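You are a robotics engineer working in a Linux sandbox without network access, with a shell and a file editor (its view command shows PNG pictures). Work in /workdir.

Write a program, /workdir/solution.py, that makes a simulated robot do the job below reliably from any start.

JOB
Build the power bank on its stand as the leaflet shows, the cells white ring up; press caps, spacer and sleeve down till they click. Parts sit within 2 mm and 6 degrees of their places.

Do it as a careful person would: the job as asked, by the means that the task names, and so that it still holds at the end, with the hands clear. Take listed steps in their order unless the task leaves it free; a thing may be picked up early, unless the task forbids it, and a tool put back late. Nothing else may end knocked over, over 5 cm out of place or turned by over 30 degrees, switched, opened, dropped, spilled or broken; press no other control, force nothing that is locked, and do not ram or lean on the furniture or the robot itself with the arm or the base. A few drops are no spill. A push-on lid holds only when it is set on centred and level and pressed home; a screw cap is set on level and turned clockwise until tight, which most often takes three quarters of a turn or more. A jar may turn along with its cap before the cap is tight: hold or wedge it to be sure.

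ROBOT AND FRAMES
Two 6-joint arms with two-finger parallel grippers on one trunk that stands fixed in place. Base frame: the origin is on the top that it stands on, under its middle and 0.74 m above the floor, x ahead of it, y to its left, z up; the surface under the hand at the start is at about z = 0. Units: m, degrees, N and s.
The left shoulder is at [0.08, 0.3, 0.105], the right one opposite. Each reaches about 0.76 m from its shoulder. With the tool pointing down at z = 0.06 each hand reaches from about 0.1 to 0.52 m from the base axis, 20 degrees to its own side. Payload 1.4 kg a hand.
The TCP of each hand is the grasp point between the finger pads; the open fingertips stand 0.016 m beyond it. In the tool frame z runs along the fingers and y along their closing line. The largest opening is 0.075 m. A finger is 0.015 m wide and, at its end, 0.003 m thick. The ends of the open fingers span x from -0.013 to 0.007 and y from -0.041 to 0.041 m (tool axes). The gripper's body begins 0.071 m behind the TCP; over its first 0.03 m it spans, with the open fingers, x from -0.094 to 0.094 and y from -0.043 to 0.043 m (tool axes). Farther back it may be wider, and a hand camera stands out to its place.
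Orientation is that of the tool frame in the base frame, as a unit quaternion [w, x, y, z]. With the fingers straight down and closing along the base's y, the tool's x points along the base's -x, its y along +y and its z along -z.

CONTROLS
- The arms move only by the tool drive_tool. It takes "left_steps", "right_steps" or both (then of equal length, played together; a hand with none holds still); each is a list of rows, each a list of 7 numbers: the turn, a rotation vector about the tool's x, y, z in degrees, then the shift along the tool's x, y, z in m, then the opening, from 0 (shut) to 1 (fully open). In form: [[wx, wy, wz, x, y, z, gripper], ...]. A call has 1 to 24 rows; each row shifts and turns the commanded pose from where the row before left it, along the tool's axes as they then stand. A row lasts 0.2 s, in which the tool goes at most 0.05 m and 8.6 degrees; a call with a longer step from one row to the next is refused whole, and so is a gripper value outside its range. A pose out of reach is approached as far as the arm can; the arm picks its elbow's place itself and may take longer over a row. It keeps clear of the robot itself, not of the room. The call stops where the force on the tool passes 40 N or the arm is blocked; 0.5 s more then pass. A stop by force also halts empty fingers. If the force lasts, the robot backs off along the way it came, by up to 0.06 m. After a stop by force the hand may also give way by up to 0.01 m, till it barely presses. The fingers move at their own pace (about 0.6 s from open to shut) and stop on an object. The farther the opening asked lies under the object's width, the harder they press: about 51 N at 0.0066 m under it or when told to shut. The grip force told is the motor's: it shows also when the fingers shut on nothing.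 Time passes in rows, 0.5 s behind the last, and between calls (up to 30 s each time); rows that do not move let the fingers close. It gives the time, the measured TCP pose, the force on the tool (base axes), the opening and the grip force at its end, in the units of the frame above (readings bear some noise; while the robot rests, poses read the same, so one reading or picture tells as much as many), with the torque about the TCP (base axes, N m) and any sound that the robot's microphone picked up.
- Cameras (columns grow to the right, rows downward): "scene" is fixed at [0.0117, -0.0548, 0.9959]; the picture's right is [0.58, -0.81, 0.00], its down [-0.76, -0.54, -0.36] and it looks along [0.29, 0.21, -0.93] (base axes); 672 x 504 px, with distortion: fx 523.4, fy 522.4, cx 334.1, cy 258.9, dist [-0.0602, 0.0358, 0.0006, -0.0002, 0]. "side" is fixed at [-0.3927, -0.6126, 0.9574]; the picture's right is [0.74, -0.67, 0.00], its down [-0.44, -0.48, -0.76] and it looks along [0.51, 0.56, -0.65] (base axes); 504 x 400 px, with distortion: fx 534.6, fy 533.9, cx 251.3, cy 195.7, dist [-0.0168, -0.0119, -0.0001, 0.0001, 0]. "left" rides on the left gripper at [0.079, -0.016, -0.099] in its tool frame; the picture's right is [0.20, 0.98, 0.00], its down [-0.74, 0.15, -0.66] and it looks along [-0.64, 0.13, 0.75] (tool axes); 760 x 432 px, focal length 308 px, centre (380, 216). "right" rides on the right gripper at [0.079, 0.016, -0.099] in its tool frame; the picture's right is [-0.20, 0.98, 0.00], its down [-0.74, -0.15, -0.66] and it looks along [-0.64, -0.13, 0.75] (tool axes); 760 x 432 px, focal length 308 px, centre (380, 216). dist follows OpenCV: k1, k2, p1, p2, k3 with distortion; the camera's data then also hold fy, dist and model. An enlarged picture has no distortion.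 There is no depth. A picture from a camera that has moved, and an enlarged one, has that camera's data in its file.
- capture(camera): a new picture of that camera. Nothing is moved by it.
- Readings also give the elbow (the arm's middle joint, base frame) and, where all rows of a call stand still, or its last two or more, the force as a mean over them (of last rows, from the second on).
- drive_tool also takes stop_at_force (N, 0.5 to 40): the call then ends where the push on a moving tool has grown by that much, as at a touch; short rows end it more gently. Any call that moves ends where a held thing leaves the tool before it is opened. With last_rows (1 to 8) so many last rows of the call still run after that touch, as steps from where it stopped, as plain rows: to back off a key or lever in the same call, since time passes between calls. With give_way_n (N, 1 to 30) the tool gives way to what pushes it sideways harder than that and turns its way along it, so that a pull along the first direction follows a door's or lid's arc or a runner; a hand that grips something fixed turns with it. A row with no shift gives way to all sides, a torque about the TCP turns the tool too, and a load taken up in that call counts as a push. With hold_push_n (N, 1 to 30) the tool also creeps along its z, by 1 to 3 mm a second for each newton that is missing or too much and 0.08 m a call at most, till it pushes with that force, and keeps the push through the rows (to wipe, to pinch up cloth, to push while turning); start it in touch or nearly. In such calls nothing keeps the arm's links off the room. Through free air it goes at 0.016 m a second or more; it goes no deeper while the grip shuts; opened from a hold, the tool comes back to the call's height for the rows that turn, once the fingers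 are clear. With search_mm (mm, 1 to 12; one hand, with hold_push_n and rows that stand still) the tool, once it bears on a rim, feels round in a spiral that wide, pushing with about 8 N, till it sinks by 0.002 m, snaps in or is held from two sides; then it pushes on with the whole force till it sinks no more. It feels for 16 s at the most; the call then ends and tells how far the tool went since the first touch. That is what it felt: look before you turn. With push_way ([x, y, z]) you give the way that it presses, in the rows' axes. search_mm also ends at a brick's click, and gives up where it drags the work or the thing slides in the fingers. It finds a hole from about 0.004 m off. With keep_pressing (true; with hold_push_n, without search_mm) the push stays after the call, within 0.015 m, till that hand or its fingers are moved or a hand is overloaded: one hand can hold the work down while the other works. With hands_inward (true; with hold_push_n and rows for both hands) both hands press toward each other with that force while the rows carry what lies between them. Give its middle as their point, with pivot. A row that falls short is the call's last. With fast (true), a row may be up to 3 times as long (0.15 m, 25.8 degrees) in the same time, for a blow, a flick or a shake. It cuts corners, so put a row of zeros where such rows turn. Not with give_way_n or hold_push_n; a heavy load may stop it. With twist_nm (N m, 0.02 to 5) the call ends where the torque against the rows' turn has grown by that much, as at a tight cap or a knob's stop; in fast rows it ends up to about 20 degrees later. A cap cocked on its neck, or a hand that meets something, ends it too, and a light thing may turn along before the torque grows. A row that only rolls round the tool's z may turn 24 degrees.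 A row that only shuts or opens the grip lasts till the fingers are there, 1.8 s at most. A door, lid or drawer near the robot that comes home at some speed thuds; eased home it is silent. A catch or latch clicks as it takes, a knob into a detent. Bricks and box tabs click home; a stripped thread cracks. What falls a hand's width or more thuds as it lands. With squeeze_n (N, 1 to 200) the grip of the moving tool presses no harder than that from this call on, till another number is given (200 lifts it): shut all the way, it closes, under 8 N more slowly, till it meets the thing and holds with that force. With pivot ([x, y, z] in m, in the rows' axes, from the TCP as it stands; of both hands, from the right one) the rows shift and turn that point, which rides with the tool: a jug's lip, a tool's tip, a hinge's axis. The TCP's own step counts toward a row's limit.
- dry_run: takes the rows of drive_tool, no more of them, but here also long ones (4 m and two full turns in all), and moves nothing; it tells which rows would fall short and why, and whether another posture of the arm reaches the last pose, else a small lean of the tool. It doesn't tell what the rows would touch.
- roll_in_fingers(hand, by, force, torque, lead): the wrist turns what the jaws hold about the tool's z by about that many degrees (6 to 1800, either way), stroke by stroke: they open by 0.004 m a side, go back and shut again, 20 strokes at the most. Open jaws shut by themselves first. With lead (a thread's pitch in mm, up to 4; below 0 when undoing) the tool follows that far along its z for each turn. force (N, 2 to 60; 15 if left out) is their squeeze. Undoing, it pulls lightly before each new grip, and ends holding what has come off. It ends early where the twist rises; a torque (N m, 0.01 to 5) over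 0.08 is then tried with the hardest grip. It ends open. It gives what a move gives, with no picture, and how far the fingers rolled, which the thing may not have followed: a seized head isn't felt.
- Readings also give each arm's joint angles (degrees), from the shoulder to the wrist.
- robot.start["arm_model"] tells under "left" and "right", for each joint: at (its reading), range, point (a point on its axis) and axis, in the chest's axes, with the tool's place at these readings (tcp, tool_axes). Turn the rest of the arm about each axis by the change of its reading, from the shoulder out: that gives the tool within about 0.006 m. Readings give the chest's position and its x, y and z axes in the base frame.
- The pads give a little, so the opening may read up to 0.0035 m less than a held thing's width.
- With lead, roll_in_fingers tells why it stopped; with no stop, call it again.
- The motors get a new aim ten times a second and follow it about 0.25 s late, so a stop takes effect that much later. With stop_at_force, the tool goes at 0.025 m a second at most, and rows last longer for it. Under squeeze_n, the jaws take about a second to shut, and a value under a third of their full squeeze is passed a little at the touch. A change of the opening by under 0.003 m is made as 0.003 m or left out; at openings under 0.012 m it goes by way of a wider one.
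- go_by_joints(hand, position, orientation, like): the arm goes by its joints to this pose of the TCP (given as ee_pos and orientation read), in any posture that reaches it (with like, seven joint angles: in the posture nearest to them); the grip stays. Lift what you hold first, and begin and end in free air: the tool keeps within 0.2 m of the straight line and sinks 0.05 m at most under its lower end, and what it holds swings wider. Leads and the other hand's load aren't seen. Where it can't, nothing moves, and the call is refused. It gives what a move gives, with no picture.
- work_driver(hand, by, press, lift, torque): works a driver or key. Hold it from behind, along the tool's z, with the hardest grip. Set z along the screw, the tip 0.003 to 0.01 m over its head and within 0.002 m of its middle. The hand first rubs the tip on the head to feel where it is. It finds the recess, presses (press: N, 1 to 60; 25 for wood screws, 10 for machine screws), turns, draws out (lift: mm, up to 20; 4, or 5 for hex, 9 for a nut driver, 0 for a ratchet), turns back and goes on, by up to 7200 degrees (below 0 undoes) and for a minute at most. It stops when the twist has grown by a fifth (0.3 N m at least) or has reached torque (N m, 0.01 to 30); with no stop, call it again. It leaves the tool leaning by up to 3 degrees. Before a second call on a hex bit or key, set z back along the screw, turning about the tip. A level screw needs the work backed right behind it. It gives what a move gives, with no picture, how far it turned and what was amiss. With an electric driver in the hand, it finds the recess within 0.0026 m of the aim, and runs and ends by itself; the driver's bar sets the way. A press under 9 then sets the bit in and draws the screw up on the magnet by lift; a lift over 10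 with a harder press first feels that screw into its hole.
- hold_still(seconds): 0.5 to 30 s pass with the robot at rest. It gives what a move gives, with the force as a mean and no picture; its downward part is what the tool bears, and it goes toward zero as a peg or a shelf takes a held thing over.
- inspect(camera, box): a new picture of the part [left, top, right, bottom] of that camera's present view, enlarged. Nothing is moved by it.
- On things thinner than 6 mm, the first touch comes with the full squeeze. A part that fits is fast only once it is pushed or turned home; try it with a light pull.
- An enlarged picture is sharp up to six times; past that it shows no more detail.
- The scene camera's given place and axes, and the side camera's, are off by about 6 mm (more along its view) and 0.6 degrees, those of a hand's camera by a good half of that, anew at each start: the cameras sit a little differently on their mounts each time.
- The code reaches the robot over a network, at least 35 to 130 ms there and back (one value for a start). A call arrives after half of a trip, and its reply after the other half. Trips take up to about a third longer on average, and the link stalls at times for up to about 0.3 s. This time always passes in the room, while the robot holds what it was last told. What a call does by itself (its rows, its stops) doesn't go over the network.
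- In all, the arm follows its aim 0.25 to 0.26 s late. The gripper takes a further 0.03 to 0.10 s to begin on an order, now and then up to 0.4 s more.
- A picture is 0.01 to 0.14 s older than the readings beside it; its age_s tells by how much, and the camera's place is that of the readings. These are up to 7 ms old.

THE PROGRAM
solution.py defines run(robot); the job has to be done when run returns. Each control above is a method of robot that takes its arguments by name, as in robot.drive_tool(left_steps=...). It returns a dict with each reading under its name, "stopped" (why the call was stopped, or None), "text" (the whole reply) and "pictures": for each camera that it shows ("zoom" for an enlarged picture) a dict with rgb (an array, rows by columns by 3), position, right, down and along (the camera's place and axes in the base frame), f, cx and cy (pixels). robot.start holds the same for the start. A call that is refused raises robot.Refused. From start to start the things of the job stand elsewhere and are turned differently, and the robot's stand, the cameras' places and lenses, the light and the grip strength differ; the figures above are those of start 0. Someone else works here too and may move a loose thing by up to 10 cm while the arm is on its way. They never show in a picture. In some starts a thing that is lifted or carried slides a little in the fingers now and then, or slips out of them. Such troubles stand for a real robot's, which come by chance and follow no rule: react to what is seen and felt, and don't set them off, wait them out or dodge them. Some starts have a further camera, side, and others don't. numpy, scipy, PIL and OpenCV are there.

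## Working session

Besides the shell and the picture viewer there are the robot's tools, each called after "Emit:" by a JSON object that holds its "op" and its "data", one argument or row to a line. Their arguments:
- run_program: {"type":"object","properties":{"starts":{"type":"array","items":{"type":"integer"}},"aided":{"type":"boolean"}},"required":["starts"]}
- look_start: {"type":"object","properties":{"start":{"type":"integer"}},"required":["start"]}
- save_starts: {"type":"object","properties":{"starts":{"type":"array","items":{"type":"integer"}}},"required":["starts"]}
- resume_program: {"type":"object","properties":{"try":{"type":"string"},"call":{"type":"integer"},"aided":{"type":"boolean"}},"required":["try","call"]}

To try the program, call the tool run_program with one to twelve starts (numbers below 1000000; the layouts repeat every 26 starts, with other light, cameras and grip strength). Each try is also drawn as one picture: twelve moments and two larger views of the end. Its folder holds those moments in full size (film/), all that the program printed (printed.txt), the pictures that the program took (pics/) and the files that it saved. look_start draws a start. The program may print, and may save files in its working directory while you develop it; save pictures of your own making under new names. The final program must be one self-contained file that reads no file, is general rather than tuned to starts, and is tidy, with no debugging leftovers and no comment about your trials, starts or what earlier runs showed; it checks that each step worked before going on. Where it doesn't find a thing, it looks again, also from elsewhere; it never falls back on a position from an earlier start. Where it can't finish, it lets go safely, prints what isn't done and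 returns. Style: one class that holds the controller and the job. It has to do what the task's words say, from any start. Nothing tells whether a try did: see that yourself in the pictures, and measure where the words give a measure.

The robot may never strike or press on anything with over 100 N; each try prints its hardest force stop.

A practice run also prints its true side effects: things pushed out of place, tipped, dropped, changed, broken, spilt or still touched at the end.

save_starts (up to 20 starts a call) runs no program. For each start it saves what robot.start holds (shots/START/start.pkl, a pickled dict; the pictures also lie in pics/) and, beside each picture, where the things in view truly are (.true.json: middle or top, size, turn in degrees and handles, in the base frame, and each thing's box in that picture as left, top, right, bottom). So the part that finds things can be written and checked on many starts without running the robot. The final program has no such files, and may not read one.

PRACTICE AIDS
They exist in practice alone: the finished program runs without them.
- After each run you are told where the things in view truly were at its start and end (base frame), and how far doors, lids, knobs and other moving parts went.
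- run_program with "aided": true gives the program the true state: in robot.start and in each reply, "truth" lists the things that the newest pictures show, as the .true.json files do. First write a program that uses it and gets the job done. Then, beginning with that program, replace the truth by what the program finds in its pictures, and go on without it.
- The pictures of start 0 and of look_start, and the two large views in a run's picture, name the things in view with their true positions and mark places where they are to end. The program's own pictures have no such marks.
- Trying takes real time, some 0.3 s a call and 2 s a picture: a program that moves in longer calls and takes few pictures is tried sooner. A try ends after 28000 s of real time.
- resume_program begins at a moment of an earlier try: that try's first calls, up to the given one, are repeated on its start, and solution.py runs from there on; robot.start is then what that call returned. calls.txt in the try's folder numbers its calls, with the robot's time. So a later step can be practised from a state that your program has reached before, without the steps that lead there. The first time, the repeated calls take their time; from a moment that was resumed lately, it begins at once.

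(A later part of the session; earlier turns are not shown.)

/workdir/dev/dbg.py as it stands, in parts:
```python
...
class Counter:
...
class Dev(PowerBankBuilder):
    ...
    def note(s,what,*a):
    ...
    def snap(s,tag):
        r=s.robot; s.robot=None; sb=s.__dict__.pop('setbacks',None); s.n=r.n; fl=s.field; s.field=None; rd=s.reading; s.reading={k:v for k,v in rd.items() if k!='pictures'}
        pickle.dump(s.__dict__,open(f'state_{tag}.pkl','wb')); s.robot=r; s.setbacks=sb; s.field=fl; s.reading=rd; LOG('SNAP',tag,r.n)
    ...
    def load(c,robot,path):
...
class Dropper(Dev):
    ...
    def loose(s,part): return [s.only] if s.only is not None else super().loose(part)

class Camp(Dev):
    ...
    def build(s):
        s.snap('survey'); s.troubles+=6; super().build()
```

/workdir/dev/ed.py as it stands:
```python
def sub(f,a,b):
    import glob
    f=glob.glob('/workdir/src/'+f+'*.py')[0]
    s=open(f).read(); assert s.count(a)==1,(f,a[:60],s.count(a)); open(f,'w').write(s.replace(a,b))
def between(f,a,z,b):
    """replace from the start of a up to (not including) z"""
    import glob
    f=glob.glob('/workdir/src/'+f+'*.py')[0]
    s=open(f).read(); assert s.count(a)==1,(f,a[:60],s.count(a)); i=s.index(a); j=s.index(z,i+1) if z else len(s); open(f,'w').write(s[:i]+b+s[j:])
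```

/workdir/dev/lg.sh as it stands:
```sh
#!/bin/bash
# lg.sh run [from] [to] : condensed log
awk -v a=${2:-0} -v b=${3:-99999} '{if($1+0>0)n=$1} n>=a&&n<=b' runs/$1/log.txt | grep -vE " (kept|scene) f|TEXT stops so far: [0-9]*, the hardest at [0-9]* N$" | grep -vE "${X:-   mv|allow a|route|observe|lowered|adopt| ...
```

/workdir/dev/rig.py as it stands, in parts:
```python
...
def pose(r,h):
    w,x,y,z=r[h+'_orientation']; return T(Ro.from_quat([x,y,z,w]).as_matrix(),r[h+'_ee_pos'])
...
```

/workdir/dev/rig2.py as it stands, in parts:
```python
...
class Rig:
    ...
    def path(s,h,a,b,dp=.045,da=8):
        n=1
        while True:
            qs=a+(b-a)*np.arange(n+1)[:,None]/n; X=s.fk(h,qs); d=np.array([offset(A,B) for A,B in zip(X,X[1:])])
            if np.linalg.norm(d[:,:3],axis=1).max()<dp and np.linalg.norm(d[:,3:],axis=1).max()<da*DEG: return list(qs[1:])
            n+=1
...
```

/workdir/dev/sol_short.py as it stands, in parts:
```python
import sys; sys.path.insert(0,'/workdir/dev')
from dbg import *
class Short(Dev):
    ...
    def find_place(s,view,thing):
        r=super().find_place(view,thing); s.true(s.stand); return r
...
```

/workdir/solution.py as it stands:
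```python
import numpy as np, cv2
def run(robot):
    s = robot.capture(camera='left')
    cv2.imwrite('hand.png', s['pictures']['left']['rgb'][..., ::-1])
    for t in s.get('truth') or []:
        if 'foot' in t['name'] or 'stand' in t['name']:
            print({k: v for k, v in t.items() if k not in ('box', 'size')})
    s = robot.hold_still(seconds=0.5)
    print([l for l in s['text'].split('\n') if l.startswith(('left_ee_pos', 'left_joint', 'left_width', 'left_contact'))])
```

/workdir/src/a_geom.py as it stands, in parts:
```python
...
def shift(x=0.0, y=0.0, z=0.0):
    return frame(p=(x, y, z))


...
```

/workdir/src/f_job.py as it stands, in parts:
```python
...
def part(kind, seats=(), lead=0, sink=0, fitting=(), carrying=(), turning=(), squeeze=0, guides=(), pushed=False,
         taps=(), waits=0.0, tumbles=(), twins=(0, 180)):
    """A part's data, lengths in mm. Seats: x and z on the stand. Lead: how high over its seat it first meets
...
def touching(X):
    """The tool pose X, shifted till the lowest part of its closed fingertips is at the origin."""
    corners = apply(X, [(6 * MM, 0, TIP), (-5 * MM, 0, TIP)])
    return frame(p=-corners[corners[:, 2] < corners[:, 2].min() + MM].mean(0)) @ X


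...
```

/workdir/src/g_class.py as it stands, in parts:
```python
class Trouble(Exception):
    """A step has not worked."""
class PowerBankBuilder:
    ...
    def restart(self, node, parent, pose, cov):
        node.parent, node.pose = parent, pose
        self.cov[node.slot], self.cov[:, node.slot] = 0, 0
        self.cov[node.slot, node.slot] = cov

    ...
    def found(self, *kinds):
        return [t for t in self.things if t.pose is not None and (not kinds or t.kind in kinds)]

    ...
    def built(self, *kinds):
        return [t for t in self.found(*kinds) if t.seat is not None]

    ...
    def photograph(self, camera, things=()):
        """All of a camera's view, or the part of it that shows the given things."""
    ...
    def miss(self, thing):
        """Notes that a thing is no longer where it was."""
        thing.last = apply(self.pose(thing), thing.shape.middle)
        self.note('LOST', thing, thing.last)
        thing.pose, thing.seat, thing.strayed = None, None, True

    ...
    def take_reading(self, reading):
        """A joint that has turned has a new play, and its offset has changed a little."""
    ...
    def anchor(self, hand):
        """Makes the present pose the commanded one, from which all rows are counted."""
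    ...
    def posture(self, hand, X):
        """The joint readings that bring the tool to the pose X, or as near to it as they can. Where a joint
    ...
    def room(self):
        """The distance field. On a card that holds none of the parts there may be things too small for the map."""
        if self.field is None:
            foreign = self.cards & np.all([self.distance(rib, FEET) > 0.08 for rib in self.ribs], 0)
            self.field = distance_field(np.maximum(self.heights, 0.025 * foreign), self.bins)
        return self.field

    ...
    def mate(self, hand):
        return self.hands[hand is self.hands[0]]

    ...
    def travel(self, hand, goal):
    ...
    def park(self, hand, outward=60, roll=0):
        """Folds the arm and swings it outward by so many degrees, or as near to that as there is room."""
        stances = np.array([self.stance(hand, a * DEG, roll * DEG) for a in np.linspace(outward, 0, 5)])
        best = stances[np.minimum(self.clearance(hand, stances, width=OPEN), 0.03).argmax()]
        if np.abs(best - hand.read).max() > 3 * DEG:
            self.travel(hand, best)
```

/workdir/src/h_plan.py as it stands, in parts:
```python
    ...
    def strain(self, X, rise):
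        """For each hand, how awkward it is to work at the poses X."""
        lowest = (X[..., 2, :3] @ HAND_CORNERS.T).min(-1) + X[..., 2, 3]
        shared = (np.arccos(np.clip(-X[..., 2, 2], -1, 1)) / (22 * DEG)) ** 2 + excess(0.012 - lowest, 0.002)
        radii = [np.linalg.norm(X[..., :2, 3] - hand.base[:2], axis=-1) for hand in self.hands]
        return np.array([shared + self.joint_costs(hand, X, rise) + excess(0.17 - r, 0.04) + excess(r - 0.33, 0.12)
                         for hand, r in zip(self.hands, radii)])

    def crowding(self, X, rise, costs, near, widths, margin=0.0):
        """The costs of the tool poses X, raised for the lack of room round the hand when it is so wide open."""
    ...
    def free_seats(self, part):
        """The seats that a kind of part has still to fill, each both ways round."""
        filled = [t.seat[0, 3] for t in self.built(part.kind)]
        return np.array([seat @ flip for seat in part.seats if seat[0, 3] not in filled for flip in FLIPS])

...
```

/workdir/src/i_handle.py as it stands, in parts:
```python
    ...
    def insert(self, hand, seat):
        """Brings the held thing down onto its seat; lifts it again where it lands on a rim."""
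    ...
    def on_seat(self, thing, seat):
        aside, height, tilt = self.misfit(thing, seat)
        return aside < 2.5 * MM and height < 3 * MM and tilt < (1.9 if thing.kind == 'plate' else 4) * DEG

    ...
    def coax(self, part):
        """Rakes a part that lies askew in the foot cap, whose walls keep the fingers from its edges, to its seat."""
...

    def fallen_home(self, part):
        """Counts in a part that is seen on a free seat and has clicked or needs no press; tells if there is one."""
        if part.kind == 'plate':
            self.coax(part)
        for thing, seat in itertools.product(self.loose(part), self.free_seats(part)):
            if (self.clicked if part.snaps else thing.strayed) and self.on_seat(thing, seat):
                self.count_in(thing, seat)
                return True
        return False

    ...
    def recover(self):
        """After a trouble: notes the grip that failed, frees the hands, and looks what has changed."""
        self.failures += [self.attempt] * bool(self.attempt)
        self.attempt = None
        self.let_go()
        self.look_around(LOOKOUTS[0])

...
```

```bash
cd /workdir && cp -r src /tmp/src_077 && mkdir -p dev/src_077 && cp src/*.py dev/src_077/
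python3 - <<'E'
import sys; sys.path.insert(0,'/workdir/dev')
from ed import *
sub('i','''    def fallen_home(self, part):
        """Counts in a part that is seen on a free seat and has clicked or needs no press; tells if there is one."""
        if part.kind == 'plate':
            self.coax(part)
        for thing, seat in itertools.product(self.loose(part), self.free_seats(part)):
            if (self.clicked if part.snaps else thing.strayed) and self.on_seat(thing, seat):
''','''    def press_in(self, cap, seat):
        """Presses the foot cap that lies loose in the stand's pocket, from wherever a hand has the most room."""
        self.restart(cap, self.stand, seat @ shift(z=MM), STILL)
        grips, taps = (FLIPS[:, None] @ cap.part.grips[cap.part.fitting]).reshape(-1, 4, 4), cap.part.taps
        X = self.pose(cap) @ [[shift(along, 0, height) @ touching(grip) for grip in grips] for along, height, _ in taps]
        costs = self.strain(X, 0.04) + 30 * np.abs(taps[:, :1])
        costs = self.crowding(shift(z=-0.008) @ X, 0.04, costs, [cap, self.stand], 2 * MM)
        h, t, k = np.unravel_index(costs.argmin(), costs.shape)
        hand = self.hands[h]
        self.note('PRESS IN', hand.name, t, k, costs.min() / 1000)
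        self.attempt, hand.opening = (hand.name, X[t, k]), 0.045
        self.park(self.mate(hand))
        self.travel(hand, self.posture(hand, shift(z=0.04) @ X[t, k]))
        if not self.find_place(self.photograph(hand.camera), cap):
            raise Trouble('the stand is not in sight')
        self.tap(hand, cap, grips[k], *taps[t])
        if not self.clicked:
            self.miss(cap)
            raise Trouble('the foot cap is not home')

    def fallen_home(self, part):
        """Counts in a part that is seen on a free seat and has clicked or needs no press; tells if there is one."""
        if part.kind == 'plate':
            self.coax(part)
        for thing, seat in itertools.product(self.loose(part), self.free_seats(part)):
            if part.kind == 'foot cap' and not self.clicked and self.on_seat(thing, seat):
                self.press_in(thing, seat)
            if (self.clicked if part.snaps else thing.strayed) and self.on_seat(thing, seat):
''')
E
cat > dev/sol_res.py <<'E'
import sys; sys.path.insert(0,'/workdir/dev')
from dbg import *
class Short(Dev):
    def wanted(s): return super().wanted()[:1] if len(s.built()) < 3 else []
def run(robot):
    b=Short.load(None,'/workdir/runs/079_start255/state_survey.pkl')
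    b.robot=Counter(robot); b.keep=True; b.setbacks=(Trouble,robot.Refused,ValueError)
    b.take_reading(b.robot.hold_still(seconds=0.5))
    for h in b.hands: h.aim,h.anchored=h.read,False; b.anchor(h)
    cap=b.found('foot cap')[0]; b.miss(cap); cap.last=np.array([.235,.28,.03])
    b.troubles[:]=10
    b.recover(); b.snap('recovered')
    try: b.build()
    except Trouble as e: print(e)
E
cp dev/sol_res.py solution.py
```

```text
(no output)
```

Emit:
{"op": "resume_program", "data": {
  "try": "077_start255",
  "call": 106,
  "aided": true
}}

```text
start 255: the program ran to its end; ended at 580 s after 316 calls; force stops 0; side effects: none; picture: runs/084_start255/film.png
truly, at the start (base frame, m): steel assembly stand middle [0.232, 0.281, 0.009], turned 172.0 degrees; copper contact plate middle [0.298, 0.466, 0.015], turned -100.0 degrees; purple round cell middle [0.054, 0.069, 0.033], turned 85.0 degrees; purple round cell middle [0.1, -0.079, 0.033], turned 6.0 degrees; purple round cell middle [0.367, 0.304, 0.033], turned 6.0 degrees; purple round cell middle [0.489, 0.0, 0.033], turned -167.0 degrees; purple round cell middle [0.422, 0.188, 0.033], turned -131.0 degrees; red cell bridge middle [0.427, 0.295, 0.008], turned 70.0 degrees; green charger board middle [0.408, 0.448, 0.018], turned -100.0 degrees; black foot cap middle [0.243, 0.476, 0.018], turned -100.0 degrees; white cell spacer middle [0.157, 0.092, 0.011], turned -6.0 degrees; blue metal sleeve middle [0.424, 0.026, 0.043], turned -83.0 degrees; grey top cap middle [0.44, 0.168, 0.004], turned 47.0 degrees; orange dust cap middle [0.18, 0.135, 0.005], turned 46.0 degrees; orange dust cap middle [0.241, -0.032, 0.005], turned -23.0 degrees; teal phone back middle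 [0.324, -0.29, 0.031], turned -90.0 degrees
truly, at the end (base frame, m): steel assembly stand middle [0.232, 0.24, 0.009], turned 172.0 degrees; copper contact plate middle [0.298, 0.466, 0.015], turned -100.0 degrees; purple round cell middle [0.054, 0.069, 0.033], turned 85.0 degrees; purple round cell middle [0.1, -0.079, 0.033], turned 6.0 degrees; purple round cell middle [0.367, 0.304, 0.033], turned 6.0 degrees; purple round cell middle [0.489, 0.0, 0.033], turned -167.0 degrees; purple round cell middle [0.422, 0.188, 0.033], turned -131.0 degrees; red cell bridge middle [0.427, 0.295, 0.008], turned 70.0 degrees; green charger board middle [0.408, 0.448, 0.018], turned -100.0 degrees; black foot cap middle [0.232, 0.24, 0.02], turned 172.0 degrees; white cell spacer middle [0.157, 0.092, 0.011], turned -6.0 degrees; blue metal sleeve middle [0.424, 0.026, 0.043], turned -83.0 degrees; grey top cap middle [0.44, 0.168, 0.004], turned 47.0 degrees; orange dust cap middle [0.18, 0.135, 0.005], turned 46.0 degrees; orange dust cap middle [0.241, -0.032, 0.005], turned -23.0 degrees; black cell holder middle [0.354, 0.055, 0.008], turned -90.0 degrees
foot cap: the foot cap was not gripped well
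foot cap: the foot cap is not where it was
foot cap: a place cannot be seen from close by
foot cap: the foot cap was not gripped well
foot cap: the foot cap is not where it was
foot cap: the foot cap was not gripped well
foot cap: the foot cap was not gripped well
the foot cap could not be fitted
```

```bash
cd /workdir && X="   mv|every row|allow a|route|adopt|fingers|observe|plate" W=200 dev/lg.sh 084_start255 | head -120
```

```text
3 LOST foot cap [247 475 18]
SNAP search15 15
15 rough foot cap [233 281 12]
   TRUTH foot cap [232 282 20] z [0.015, 0.025] yaw 172.0 tilt 0 | est [233 288 6] yaw -10 tilt 177
SNAP close22 22
22 identify foot cap 176:0/0 3:0/0 2:740/93 177:534/89 0r:0/0 180r:0/0 166:426/88 13:730/92 7:729/93 172:532/89
22 IDENT True
   TRUTH foot cap [232 282 20] z [0.015, 0.025] yaw 172.0 tilt 0 | est [227 279 20] yaw -9 tilt 4
SNAP recovered 22
22 misfit foot cap [2.5 2.0 1.0 -1.0 5.5 179.8] F []
22 misfit foot cap [-2.5 -2.0 1.0 3.5 0.6 -0.1] F []
22 PLAN foot cap [227 280 15] tilt 4 left w29 skew [0 0] tip [0 0 3] lean -1 roll 4 cost 0.2 seat 0/-1
29 lowered [-1.55 -0.53 1.55 0.19 -0.28 -0.27]
31 lowered [-1.95 -0.48 0.53 0.21 -0.68 -0.30]
33 width foot cap 0.00
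37 LOST foot cap [222 276 32]
37 TROUBLE the foot cap was not gripped well
SNAP search50 50
50 rough foot cap [232 282 12]
   TRUTH foot cap [232 282 20] z [0.015, 0.025] yaw 172.0 tilt 0 | est [231 286 6] yaw -11 tilt 178
SNAP close57 57
57 identify foot cap 177:0/0 2:0/0 0r:0/0 180r:0/0 0r:757/91 180:0/0 0:0/0 1:711/91 178:501/85
57 IDENT True
   TRUTH foot cap [232 282 20] z [0.015, 0.025] yaw 172.0 tilt 0 | est [223 277 20] yaw 171 tilt 3
57 misfit foot cap [5.8 5.1 0.8 -2.5 -0.7 0.1] F []
57 misfit foot cap [-5.8 -5.1 0.8 -1.0 4.0 -179.8] F []
57 PLAN foot cap [223 277 15] tilt 3 left w29 skew [0 0] tip [0 0 4] lean -21 roll 3 cost 3.4 seat 0/-1
59 LOST foot cap [223 277 20]
59 TROUBLE the foot cap is not where it was
SNAP search72 72
72 rough foot cap [107 359 29]
72 rough foot cap [320 -258 12]
   TRUTH foot cap [232 282 20] z [0.015, 0.025] yaw 172.0 tilt 0 | est [329 -262 9] yaw 178 tilt 166
SNAP close79 79
79 identify foot cap 165:0/36 14:85/68 151:73/61 28:94/63 148:67/64 31:88/65 0r:50/58 180r:46/59 30:98/65 149:77/64 25:88/62 154:105/67
79 IDENT False
   TRUTH foot cap [232 282 20] z [0.015, 0.025] yaw 172.0 tilt 0 | est [294 -245 28] yaw 178 tilt 155
79 rough foot cap [229 284 13]
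   TRUTH foot cap [232 282 20] z [0.015, 0.025] yaw 172.0 tilt 0 | est [229 285 11] yaw -14 tilt 171
SNAP close89 89
89 identify foot cap 170:205/76 9:196/92 0r:0/0 180r:0/0 0r:534/88 175:226/79 4:415/93 0:474/86 179:363/84
89 IDENT True
   TRUTH foot cap [232 282 20] z [0.015, 0.025] yaw 172.0 tilt 0 | est [225 278 19] yaw 172 tilt 1
89 misfit foot cap [2.8 4.6 0.1 -0.5 -0.1 0.9] F []
89 misfit foot cap [-2.8 -4.6 0.1 -0.1 0.7 -179.1] F []
89 PLAN foot cap [225 278 14] tilt 1 left w29 skew [0 0] tip [32 0 3] lean 10 roll 1 cost 5.8 seat 0/-1
95 lowered [0.06 0.53 -0.12 0.12 0.04 0.06]
97 width foot cap 0.00
101 LOST foot cap [215 277 30]
101 TROUBLE the foot cap was not gripped well
SNAP search114 114
114 rough foot cap [230 285 13]
   TRUTH foot cap [232 281 20] z [0.015, 0.025] yaw 172.0 tilt 0 | est [230 282 12] yaw -14 tilt 170
SNAP close122 122
122 identify foot cap 169:215/75 10:357/85 0r:0/0 180r:0/0 0r:558/89 2:510/90 177:375/86 2:514/91 177:385/87
122 IDENT True
   TRUTH foot cap [232 281 20] z [0.015, 0.025] yaw 172.0 tilt 0 | est [225 278 19] yaw 172 tilt 1
122 misfit foot cap [2.5 5.1 0.2 0.9 0.5 1.1] F []
122 misfit foot cap [-2.5 -5.1 0.2 0.8 -1.3 -178.9] F []
122 PLAN foot cap [225 277 14] tilt 1 left w29 skew [0 0] tip [-32 0 4] lean -19 roll -1 cost 10.7 seat 0/-1
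122 WAYOUT foot cap 2.55 left [26 -97 0]
129 lowered [-0.54 0.24 -0.67 0.03 -0.11 0.13]
132 raked [-0.14 0.65 0.10 0.50 -0.20 -0.14] -0.30
133 LOST foot cap [249 181 32]
SNAP search146 146
146 rough foot cap [231 286 13]
   TRUTH foot cap [232 281 20] z [0.015, 0.025] yaw 172.0 tilt 0 | est [229 284 13] yaw -14 tilt 169
SNAP close154 154
154 identify foot cap 169:226/80 10:394/91 0r:0/0 180r:0/0 0r:522/88 2:512/89 177:396/86 0:510/89 179:392/85
154 IDENT True
   TRUTH foot cap [232 281 20] z [0.015, 0.025] yaw 172.0 tilt 0 | est [225 278 19] yaw 172 tilt 0
154 PLAN foot cap [225 278 14] tilt 0 left w29 skew [0 0] tip [-32 0 4] lean -20 roll -0 cost 10.6 seat 0/-1
154 WAYOUT foot cap 2.43 left [26 -97 0]
161 lowered [0.39 0.30 -0.07 0.08 0.06 0.03]
164 raked [-0.55 -0.27 -0.13 0.61 -0.09 0.30] -0.30
165 LOST foot cap [249 180 31]
SNAP search178 178
178 rough foot cap [229 284 13]
   TRUTH foot cap [232 281 20] z [0.015, 0.025] yaw 172.0 tilt 0 | est [227 286 11] yaw -14 tilt 173
SNAP close186 186
186 identify foot cap 172:216/79 7:176/79 0r:0/0 180r:0/0 0r:526/89 175:384/86 4:508/90 0:508/89 179:400/87
186 IDENT True
   TRUTH foot cap [232 281 20] z [0.015, 0.025] yaw 172.0 tilt 0 | est [225 279 19] yaw 172 tilt 0
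186 PLAN foot cap [225 279 14] tilt 0 left w29 skew [0 0] tip [-32 0 4] lean -20 roll 0 cost 10.7 seat 0/-1
186 WAYOUT foot cap 2.40 left [26 -97 0]
193 lowered [0.38 1.07 0.64 -0.12 -0.06 -0.04]
196 raked [0.37 0.11 0.19 0.41 0.12 0.11] -0.40
197 LOST foot cap [248 180 31]
SNAP search210 210
210 rough foot cap [228 281 13]
   TRUTH foot cap [232 281 20] z [0.015, 0.025] yaw 172.0 tilt 0 | est [227 284 12] yaw -12 tilt 171
SNAP close218 218
218 identify foot cap 170:192/78 9:274/79 0r:0/0 180r:0/0 0r:547/89 2:493/88 177:371/86 3:484/88 176:366/86
218 IDENT True
   TRUTH foot cap [232 281 20] z [0.015, 0.025] yaw 172.0 tilt 0 | est [225 279 19] yaw 171 tilt 1
218 PLAN foot cap [225 279 14] tilt 1 left w29 skew [0 0] tip [-32 0 4] lean -20 roll -1 cost 10.6 seat 0/-1
218 WAYOUT foot cap 2.43 left [26 -97 0]
225 lowered [0.23 -0.19 0.03 0.04 0.05 0.08]
228 raked [-4.95 36.12 -1.04 -9.31 -2.00 1.98] 3.00
229 LOST foot cap [252 180 19]
SNAP search242 242
242 rough foot cap [229 242 12]
   TRUTH foot cap [233 240 20] z [0.015, 0.025] yaw 172.0 tilt 0 | est [227 244 12] yaw -15 tilt 167
SNAP close249 249
249 identify foot cap 166:304/82 13:280/83 5:181/92 174:84/79 0r:609/93 180r:335/85 178:369/84 1:555/94 0:562/94 179:371/84
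249 IDENT True
   TRUTH foot cap [233 240 20] z [0.015, 0.025] yaw 172.0 tilt 0 | est [227 239 18] yaw -10 tilt 0
249 PLAN foot cap [227 239 13] tilt 0 left w29 skew [0 0] tip [0 0 3] lean -10 roll 0 cost 7.6 seat 0/-1
251 LOST foot cap [227 239 18]
251 TROUBLE the foot cap is not where it was
SNAP search264 264
264 rough foot cap [229 241 13]
   TRUTH foot cap [233 240 20] z [0.015, 0.025] yaw 172.0 tilt 0 | est [230 243 7] yaw -9 tilt 176
SNAP close272 272
272 identify foot cap 176:399/88 3:571/93 0r:562/91 180r:337/79 1:651/93 178:450/87 8:653/92 171:454/87
272 IDENT True
   TRUTH foot cap [233 240 20] z [0.015, 0.025] yaw 172.0 tilt 0 | est [228 239 19] yaw -9 tilt 4
272 misfit foot cap [-7.1 42.8 0.1 0.7 5.3 179.8] F []
272 misfit foot cap [7.1 -42.8 0.1 3.4 -0.4 -0.1] F []
272 PLAN foot cap [228 239 14] tilt 4 left w29 skew [0 0] tip [-32 0 5] lean -29 roll 4 cost 9.8 seat 0/-1
```

```bash
cd /workdir && grep -E "observe stand|IDENT" runs/084_start255/log.txt | cut -c1-120 | head -70; awk '$1>=22 && $1<=37' runs/084_start255/log.txt | grep -v "every row" | cut -c1-150
```

```text
15 observe stand scene f1512 OK m0.73 s1.00 [0.3 0.5 0.8 -0.2 0.1 -0.1]
15 observe stand scene f1512 OK m0.72 s1.00 [0.4 0.6 1.0 -0.3 0.1 -0.1]
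15 observe stand scene f1512 OK m0.73 s1.00 [0.3 0.7 1.1 -0.6 0.3 -0.2]
17 observe stand kept f307 OK m0.68 s0.80 [-1.1 1.1 0.7 -0.4 -0.0 -0.3]
21 observe stand kept f307 NO m0.55 s0.96 [-0.1 0.1 0.6 0.1 -0.2 0.3]
22 IDENT True
50 observe stand scene f1512 OK m0.72 s1.00 [0.2 0.4 0.7 -0.2 0.1 -0.1]
50 observe stand scene f1512 OK m0.72 s1.00 [0.2 0.5 0.8 -0.2 0.1 -0.1]
50 observe stand scene f1512 OK m0.72 s1.00 [0.2 0.5 1.0 -0.5 0.3 -0.2]
52 observe stand kept f307 OK m0.73 s0.75 [2.0 4.5 -3.6 0.4 -0.6 -0.2]
56 observe stand kept f307 NO m0.48 s0.84 [2.4 3.0 -3.4 0.1 -0.8 -0.1]
57 IDENT True
72 observe stand scene f1512 OK m0.73 s1.00 [0.2 0.4 0.6 -0.2 0.1 -0.1]
72 observe stand scene f1512 OK m0.73 s1.00 [0.2 0.5 0.8 -0.2 0.1 -0.2]
72 observe stand scene f1512 OK m0.73 s1.00 [0.2 0.5 0.9 -0.5 0.3 -0.2]
78 observe stand kept f307 NO None
79 IDENT False
84 observe stand kept f307 NO m0.49 s0.76 [5.7 6.8 -3.3 0.4 -1.1 -0.6]
88 observe stand kept f307 OK m0.67 s0.83 [1.9 4.7 -2.2 1.0 0.2 0.6]
89 IDENT True
114 observe stand scene f1512 OK m0.72 s1.00 [0.1 0.3 0.6 -0.2 0.1 -0.1]
114 observe stand scene f1512 OK m0.72 s1.00 [0.2 0.4 0.7 -0.2 0.1 -0.1]
114 observe stand scene f1512 OK m0.73 s1.00 [0.1 0.4 0.8 -0.5 0.3 -0.2]
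117 observe stand kept f307 NO m0.52 s0.80 [1.9 4.2 -1.6 0.2 -0.5 0.2]
121 observe stand kept f307 OK m0.69 s0.82 [1.3 4.5 -3.1 1.0 0.1 0.8]
122 IDENT True
146 observe stand scene f1512 OK m0.73 s1.00 [0.1 0.3 0.5 -0.2 0.1 -0.1]
146 observe stand scene f1512 OK m0.73 s1.00 [0.1 0.3 0.7 -0.2 0.1 -0.1]
146 observe stand scene f1512 OK m0.73 s1.00 [0.1 0.4 0.8 -0.5 0.2 -0.2]
149 observe stand kept f307 NO m0.52 s0.81 [0.4 2.8 -0.9 -0.1 -0.1 0.2]
153 observe stand kept f307 OK m0.69 s0.84 [1.6 4.0 -2.5 0.8 0.0 0.5]
154 IDENT True
178 observe stand scene f1512 OK m0.72 s1.00 [0.1 0.3 0.5 -0.2 0.1 -0.1]
178 observe stand scene f1512 OK m0.72 s1.00 [0.1 0.3 0.6 -0.2 0.1 -0.1]
178 observe stand scene f1512 OK m0.73 s1.00 [0.1 0.4 0.8 -0.4 0.3 -0.2]
181 observe stand kept f307 NO m0.50 s0.80 [0.8 3.5 -1.4 0.0 -0.3 -0.2]
185 observe stand kept f307 OK m0.67 s0.82 [-0.0 4.2 -2.5 0.7 0.4 0.7]
186 IDENT True
210 observe stand scene f1512 OK m0.72 s1.00 [0.1 0.2 0.5 -0.2 0.1 -0.1]
210 observe stand scene f1512 OK m0.72 s1.00 [0.1 0.3 0.6 -0.2 0.1 -0.1]
210 observe stand scene f1512 OK m0.73 s1.00 [0.1 0.4 0.8 -0.4 0.2 -0.2]
213 observe stand kept f307 OK m0.60 s0.95 [0.9 3.6 -1.6 -0.0 -0.3 -0.1]
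217 observe stand kept f307 OK m0.68 s0.83 [0.2 3.3 -2.5 0.6 0.2 0.8]
218 IDENT True
242 observe stand scene f1512 NO m0.04 s1.00 [-0.1 0.5 -0.2 -0.0 0.0 0.0]
242 observe stand scene f1512 NO m0.27 s1.00 [-6.4 6.6 0.1 0.0 0.0 -0.4]
242 observe stand scene f1512 OK m0.73 s1.00 [-6.4 41.7 0.5 -0.4 0.3 -0.4]
244 observe stand kept f307 NO m0.11 s0.87 [-0.0 0.5 -0.3 0.0 -0.0 -0.0]
248 observe stand kept f307 NO m0.25 s0.91 [1.4 7.2 3.6 1.0 0.2 -0.1]
249 IDENT True
264 observe stand scene f1512 NO m0.04 s1.00 [0.0 0.2 -0.1 -0.0 0.0 0.0]
264 observe stand scene f1512 NO m0.27 s1.00 [-6.5 6.5 0.1 0.0 0.0 -0.4]
264 observe stand scene f1512 OK m0.74 s1.00 [-6.4 41.7 0.5 -0.4 0.3 -0.4]
267 observe stand kept f307 NO m0.29 s0.88 [-3.4 4.8 5.4 0.4 1.1 -0.2]
271 observe stand kept f307 NO m0.08 s0.73 [0.0 3.6 -3.6 0.3 -0.3 0.1]
272 IDENT True
300 observe stand scene f1512 NO m0.02 s1.00 [-0.1 0.3 -0.2 -0.0 -0.0 0.0]
300 observe stand scene f1512 NO m0.27 s1.00 [-6.4 6.5 0.1 0.0 0.0 -0.1]
300 observe stand scene f1512 OK m0.73 s1.00 [-6.4 41.5 0.4 -0.4 0.3 -0.5]
303 observe stand kept f307 NO m0.32 s0.86 [-2.4 3.2 2.7 0.3 0.4 0.1]
307 observe stand kept f307 NO m0.10 s0.75 [0.0 3.1 -3.4 0.3 -0.3 0.0]
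308 IDENT True
22 observe foot cap kept f1114 NO None
22 observe foot cap kept f1108 NO None
22 observe foot cap kept f1114 NO None
22 observe foot cap kept f1108 NO None
22 observe foot cap kept f1114 OK m0.93 s1.00 [0.9 -2.3 5.9 7.7 5.4 3.2]
22 observe foot cap kept f1108 OK m0.92 s1.00 [-0.1 1.0 6.8 1.8 3.2 1.4]
22 observe foot cap kept f1114 OK m0.90 s1.00 [1.6 2.2 -1.8 13.6 -5.7 -3.1]
22 observe foot cap kept f1108 OK m0.85 s1.00 [-0.1 0.3 -4.1 -0.5 -2.9 -1.6]
22 observe foot cap kept f1114 NO None
22 observe foot cap kept f1108 NO None
22 observe foot cap kept f1114 NO None
22 observe foot cap kept f1108 NO None
22 observe foot cap kept f1114 OK m0.86 s0.62 [-0.1 1.0 -0.1 6.0 -0.2 -0.1]
22 observe foot cap kept f1108 OK m0.89 s1.00 [-1.2 3.4 -1.0 -3.1 2.8 1.5]
22 observe foot cap kept f1114 OK m0.93 s1.00 [-0.2 -1.3 4.1 -5.6 -0.1 -0.1]
22 observe foot cap kept f1108 OK m0.91 s1.00 [-1.1 2.2 4.3 -11.6 -2.4 -2.1]
22 observe foot cap kept f1114 OK m0.93 s1.00 [0.0 -0.0 0.0 0.0 0.1 0.1]
22 observe foot cap kept f1108 OK m0.91 s1.00 [-1.1 3.7 0.6 -5.7 -2.2 -2.0]
22 observe foot cap kept f1114 OK m0.90 s1.00 [0.4 -0.6 3.7 5.1 -0.4 -0.3]
22 observe foot cap kept f1108 OK m0.84 s1.00 [-1.5 -3.9 1.5 -7.6 2.2 2.0]
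22 identify foot cap 176:0/0 3:0/0 2:740/93 177:534/89 0r:0/0 180r:0/0 166:426/88 13:730/92 7:729/93 172:532/89
22 observe foot cap kept f1114 OK m0.93 s1.00 [0.9 -2.3 5.9 7.7 5.4 3.2]
22 observe foot cap kept f1108 OK m0.91 s1.00 [-1.3 4.4 1.3 -4.5 -2.4 -1.6]
22 IDENT True
22 misfit foot cap [2.5 2.0 1.0 -1.0 5.5 179.8] F []
22 misfit foot cap [-2.5 -2.0 1.0 3.5 0.6 -0.1] F []
22 PLAN foot cap [227 280 15] tilt 4 left w29 skew [0 0] tip [0 0 3] lean -1 roll 4 cost 0.2 seat 0/-1
22 route left 0.0 [8 -18 36 -8 -4 23 -9 -10 35]
23    mv l 23 t168 d [-16.7 7.6 -0.4 -11.7 18.1 -107.5] miss [-0.33 -0.21 -0.01 0.87 -0.31 -0.56] F [2.4 0.4 0.6]
24 observe foot cap left f307 NO m0.50 s1.00 [-3.3 -1.3 -0.3 0.0 0.3 -0.1]
24 observe foot cap left f307 OK m0.82 s1.00 [-5.2 -3.5 12.3 0.0 0.2 -0.2]
26    mv l 3 t170 d [-0.8 -0.4 2.2 -2.3 0.2 -0.2] miss [-0.04 0.04 -0.02 -0.52 0.11 0.13] F [1.4 0.8 1.8]
27 observe foot cap left f534 OK m0.69 s1.00 [0.5 0.0 0.2 -0.2 0.3 -0.1]
29    mv l 8 t172 d [0.5 1.6 3.6 -4.6 -0.2 0.4] miss [0.10 0.18 0.19 -0.63 -0.18 -0.16] F [0.1 -1.0 1.4]
29 lowered [-1.55 -0.53 1.55 0.19 -0.28 -0.27]
31    mv l 13 t176 d [0.0 -0.6 0.0 0.0 0.0 0.0] miss [0.00 0.23 0.00 0.00 0.00 0.00] F [-0.2 0.5 0.3]
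31 lowered [-1.95 -0.48 0.53 0.21 -0.68 -0.30]
33 width foot cap 0.00
37    mv l 6 t183 d [-0.4 -1.8 -5.4 7.2 -0.0 -0.4] miss [0.15 0.16 0.16 -0.25 -0.10 0.05] F [-0.2 0.3 -1.1]
37 LOST foot cap [222 276 32]
37 TROUBLE the foot cap was not gripped well
37 route left 0.0 [-10 -11 36 60 -8 13 60 -8 13]
```

```bash
cd /workdir && python3 - <<'E'
import cv2,numpy as np,glob
f=sorted(glob.glob('runs/084_start255/pics/*zoom.png')); print(len(f),[x.split('/')[-1] for x in f[:24]])
E
cat dev/pics.py; sed -n 1,200p src/d_vision.py
```

```text
173 ['126_zoom.png', '130_zoom.png', '131_zoom.png', '133_zoom.png', '134_zoom.png', '135_zoom.png', '136_zoom.png', '137_zoom.png', '138_zoom.png', '139_zoom.png', '140_zoom.png', '141_zoom.png', '143_zoom.png', '144_zoom.png', '148_zoom.png', '149_zoom.png', '152_zoom.png', '155_zoom.png', '168_zoom.png', '169_zoom.png', '171_zoom.png', '172_zoom.png', '173_zoom.png', '174_zoom.png']
import sys,glob,cv2,numpy as np
run=sys.argv[1]; ns=[int(x) for x in sys.argv[2].split(',')]; cols=int(sys.argv[3]) if len(sys.argv)>3 else 3
W=int(sys.argv[4]) if len(sys.argv)>4 else 520
ims=[]
for n in ns:
    f=sorted(glob.glob(f'/workdir/runs/{run}/pics/{n:03d}_*.png'))[0]
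    im=cv2.imread(f); im=cv2.resize(im,(W,int(W*im.shape[0]/im.shape[1])),interpolation=cv2.INTER_AREA)
    im=(255*(im/255.)**.8).astype(np.uint8)
    H=int(W*.6); o=np.zeros((H,W,3),np.uint8)
    if im.shape[0]>H: im=cv2.resize(im,(int(W*H/im.shape[0]),H),interpolation=cv2.INTER_AREA)
    o[:im.shape[0],:im.shape[1]]=im
    cv2.putText(o,str(n),(5,20),0,.7,(0,255,255),2); ims.append(o)
while len(ims)%cols: ims.append(np.zeros_like(ims[0]))
cv2.imwrite('/workdir/v/a.png',np.vstack([np.hstack(ims[i:i+cols]) for i in range(0,len(ims),cols)]))


# ---------------------------------------------------------------- pictures

TABLE_COLOUR = np.array([85.0, 125.0, 104.0], np.float32)


def table_gain(rgb):
    """Gains that bring the green table top to its usual colour; None where it doesn't show."""
    r, g, b = (colours := rgb[::4, ::4].reshape(-1, 3).astype(np.float32)).T
    table = colours[(g > 1.3 * r) & (g > 1.06 * b) & (b > 1.05 * r) & (g < 2.6 * r) & (g > 40) & (g < 250)]
    if len(table) < 0.04 * len(colours):
        return None
    lit = table[table[:, 1] >= np.median(table[:, 1])]
    return TABLE_COLOUR / np.median(lit, axis=0)


def camera_pose(picture):
    axes = np.c_[picture['right'], picture['down'], picture['along']]
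    return frame(Rotation.from_matrix(axes).as_matrix(), picture['position'])


def pixels(view, points):
    """Where points in the camera's axes lie in the view."""
    return points[..., :2] / np.maximum(points[..., 2:], 1e-3) * view.f + view.centre


def rays(view, where):
    where = (np.asarray(where, float) - view.centre) / view.f
    return np.concatenate([where, np.ones_like(where[..., :1])], -1)


def inside(view, where, border=0):
    height, width = view.image.shape[:2]
    return np.all((where >= border) & (where <= [width - 1 - border, height - 1 - border]), -1)


def sample(image, where):
    where = np.asarray(where, np.float32)
    return cv2.remap(image, where[..., 0], where[..., 1], cv2.INTER_LINEAR, borderMode=cv2.BORDER_REPLICATE)


def shrunk(view, factor):
    if factor <= 1:
        return view
    image = cv2.resize(view.image, None, fx=1 / factor, fy=1 / factor, interpolation=cv2.INTER_AREA)
    return Record(image=image, f=view.f / factor, centre=(view.centre + 0.5) / factor - 0.5)


def coarsened(view):
    """The view at the size at which its colours are read."""
    if not hasattr(view, 'coarse'):
        view.coarse = shrunk(view, view.f / 1050)
    return view.coarse


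def cropped(view, where, margin):
    low = np.maximum(where.min(0) - margin, 0).astype(int)
    high = (where.max(0) + margin).astype(int)
    return Record(image=view.image[low[1]:high[1], low[0]:high[0]], f=view.f, centre=view.centre - low)


def outline(view, X, shape, step, blockers=()):
    """Points on the edges that the shape shows from pose X in the camera's axes, about a step of pixels
    apart, with their outward normals in the picture, their colour weights and the share that is in sight.
    Blockers are (pose in the camera's axes, model, margin)."""
    eye = inv(X)[:3, 3]
    lines = [(points, weights, k, True) for k, (points, weights) in enumerate(shape.bodies) if weights]
    lines += [(points, weights, 0, False) for points, weights in shape.loops
              if (eye[2] > points[0, 2]) == (points[0, 2] > 0)]
    found = []
    for points, weights, owner, hull in lines:
        seen = apply(X, points)
        where = pixels(view, seen)
        a = cv2.convexHull(where.astype(np.float32), returnPoints=False)[:, 0] if hull else np.arange(len(points))
        b = np.roll(a, -1)
        along = where[b] - where[a]
        length = np.linalg.norm(along, axis=1) + 1e-9
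        count = int(np.clip(length.sum() / step, 10, 400))
        run = (np.arange(count) + 0.5) * length.sum() / count
        k = np.searchsorted(np.cumsum(length), run)
        t = 1 + (run - np.cumsum(length)[k]) / length[k]
        t = (t * seen[a[k], 2] / (t * seen[a[k], 2] + (1 - t) * seen[b[k], 2]))[:, None]
        sense = np.sign(np.sum(where[a, 0] * where[b, 1] - where[a, 1] * where[b, 0]))
        found.append(np.c_[points[a[k]] * (1 - t) + points[b[k]] * t, sense * unit(along[k])[:, ::-1] * [1, -1],
                           np.tile(weights, (count, 1)), np.full(count, owner)])
    found = np.vstack(found)
    points, owner = found[:, :3], found[:, 8]
    shown = np.ones(len(points), bool)
    probes = points + unit(points - eye) * (0.03 if shape.plain else -MM)
    for k, bounds in enumerate(shape.bounds):
        shown &= (owner == k) | ~hidden(eye, probes, bounds, 0.15 * MM)
    seen = apply(X, points)
    clear = shown & inside(view, pixels(view, seen), 4) & (seen[:, 2] > 0.02)
    for Y, other, margin in blockers:
        ends = apply(inv(Y), seen - unit(seen) * (2.5 * margin + 0.5 * MM))
        for bounds in other.bounds:
            clear &= ~hidden(inv(Y)[:3, 3], ends, bounds, margin)
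    found = found[clear]
    return found[:, :3], found[:, 3:5], found[:, 5:8], clear.sum() / max(shown.sum(), 1)


def edge_offsets(view, where, normals, weights, reach):
    """How far along each normal the best edge of the wanted colour lies, and whether there is one."""
    span = np.arange(-reach - 3, reach + 4)
    line = where[:, None] + span[None, :, None] * normals[:, None]
    aside = 1.5 * (normals[:, ::-1] * [-1, 1])[:, None]
    profile = np.einsum('ijk,ik->ij', sum(sample(view.image, line + k * aside) for k in (-1, 0, 1)) / 3, weights)
    fall = (profile[:, :-4] + 2 * profile[:, 1:-3] - 2 * profile[:, 3:-1] - profile[:, 4:]) / 6
    span = span[3:-3]
    peak = (fall[:, 1:-1] >= fall[:, :-2]) & (fall[:, 1:-1] >= fall[:, 2:])
    score = np.where(peak, fall[:, 1:-1] * np.exp(-0.5 * (span / (0.8 * reach)) ** 2), -1)
    i, j = np.arange(len(where)), score.argmax(1)
    before, best, after = fall[i, j], fall[i, j + 1], fall[i, j + 2]
    fine = np.clip(0.5 * (before - after) / np.minimum(before - 2 * best + after, -1e-6), -0.5, 0.5)
    return span[j] + fine, (score[i, j] > 0) & (best > 3)


def pixel_rates(view, X, points, normals):
    """How far edge points move along their normals in the picture as the pose is nudged."""
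    seen = apply(X, points)
    g = np.c_[normals, -np.sum(normals * seen[:, :2], 1) / seen[:, 2]] * view.f / seen[:, 2:] @ X[:3, :3]
    return np.c_[g, np.cross(points, g)]


def rough_pose(view, X, shape, prior, blockers):
    """The best match of the outline among poses that the prior allows, and the step of that search in pixels."""
    middle = (shape.low + shape.high) / 2
    rates = pixel_rates(view, X, np.tile(middle, (2, 1)), np.eye(2))
    scatter = rates @ prior @ rates.T
    reach = min(3 * np.sqrt(np.linalg.eigvalsh(scatter)[-1]) + 3, 300)
    factor = max(1.0, reach / 18)
    small = shrunk(view, factor)
    smooth = cv2.GaussianBlur(small.image, (0, 0), 0.9)
    slopes = [cv2.Sobel(smooth, -1, 1, 0) / -8, cv2.Sobel(smooth, -1, 0, 1) / -8]
    span = np.arange(-round(reach / factor), round(reach / factor) + 1)
    moves = np.stack(np.meshgrid(span, span), -1).reshape(-1, 2)
    unlikely = 0.02 * np.sum(moves @ np.linalg.inv(scatter / factor ** 2 + np.eye(2)) * moves, 1)
    toward = unit(X[:3, :3].T @ apply(X, middle))
    radius = (shape.high - shape.low)[:2].max() / 2 * small.f / X[2, 3]

    def tries(sigma):
        count = min(int(2.5 * sigma * radius / 2 + 0.5), 5)
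        return np.linspace(-2.5 * sigma, 2.5 * sigma, 2 * count + 1) if count else [0.0]

    best = (-np.inf, X, moves[0] * 0)
    variances, axes = np.linalg.eigh(prior[3:, 3:])
    for angle, scale in itertools.product(tries(np.sqrt(variances[-1])),
                                          tries(np.sqrt(toward @ prior[:3, :3] @ toward) / X[2, 3])):
        Y = nudge(X, np.r_[toward * scale * X[2, 3], axes[:, -1] * angle])
        points, normals, weights, _ = outline(small, Y, shape, max(2, radius / 9), blockers)
        if len(points) < 6:
            continue
        where = pixels(small, apply(Y, points))[:, None] + moves
        score = np.zeros(len(moves))
        for w in np.unique(weights, axis=0):
            these = np.all(weights == w, 1)
            fall = sum(sample(slope @ w.astype(np.float32), where[these]) * normals[these, k, None]
                       for k, slope in enumerate(slopes))
            score += np.clip(fall, -3, 6).sum(0)
        score = score / len(points) - unlikely
        if score.max() > best[0]:
            best = (score.max(), Y, moves[score.argmax()])
    _, Y, move = best
    ray = unit(apply(Y, middle))
    swing = frame(rot(np.cross(ray, unit(rays(small, pixels(small, ray) + move)))))
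    d = offset(X, Y) + prior @ rates.T @ np.linalg.solve(scatter + 1e-3 * np.eye(2), move * factor)
    Z = nudge(X, d)
    Z[:3, 3] += unit(apply(swing @ Y, middle)) * np.linalg.norm(apply(Z, middle)) - apply(Z, middle)
    return Z, factor


def fit_pose(view, X, shape, prior, blockers=()):
    """Fits the shape's edges to the view, starting from the expected pose X with its covariance. Gives the
    pose, the information that the picture holds about it, its pull against the expectation and the surprise in
    that, the matched share of the edges in sight, and the share that is in sight; None where next to nothing is."""
    points, normals, _, _ = outline(view, X, shape, 12, blockers)
    if len(points) < 5:
        return None
    rates = pixel_rates(view, X, points, normals)
    reach = 2.5 * np.sqrt(np.sum(rates @ prior * rates, 1).mean())
    view = cropped(view, pixels(view, apply(X, shape.corners)), 3 * reach + 20)
    Y = X
    if reach > 9:
        Y, factor = rough_pose(view, X, shape, prior, blockers)
        reach = 4 * factor
    stiffness = np.linalg.inv(prior)
    for reach in (max(reach, 4), max(reach / 1.5, 4), max(reach / 2.5, 3), max(reach / 4, 3), 3):
        level = shrunk(view, reach / 7)
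        reach = int(round(min(reach, 7)))
        points, normals, weights, share = outline(level, Y, shape, 4, blockers)
        if len(points) < 8:
            return None
        where = pixels(level, apply(Y, points))
        offsets, good = edge_offsets(level, where, normals, weights, reach)
        goal = where + offsets[:, None] * normals
        for _ in range(3):
            miss = np.sum((goal - pixels(level, apply(Y, points))) * normals, 1)
            rates = pixel_rates(level, Y, points, normals)
            w = good / (1 + (miss / (0.35 * reach)) ** 2) ** 2 * min(1.0, 60 / len(points))
```

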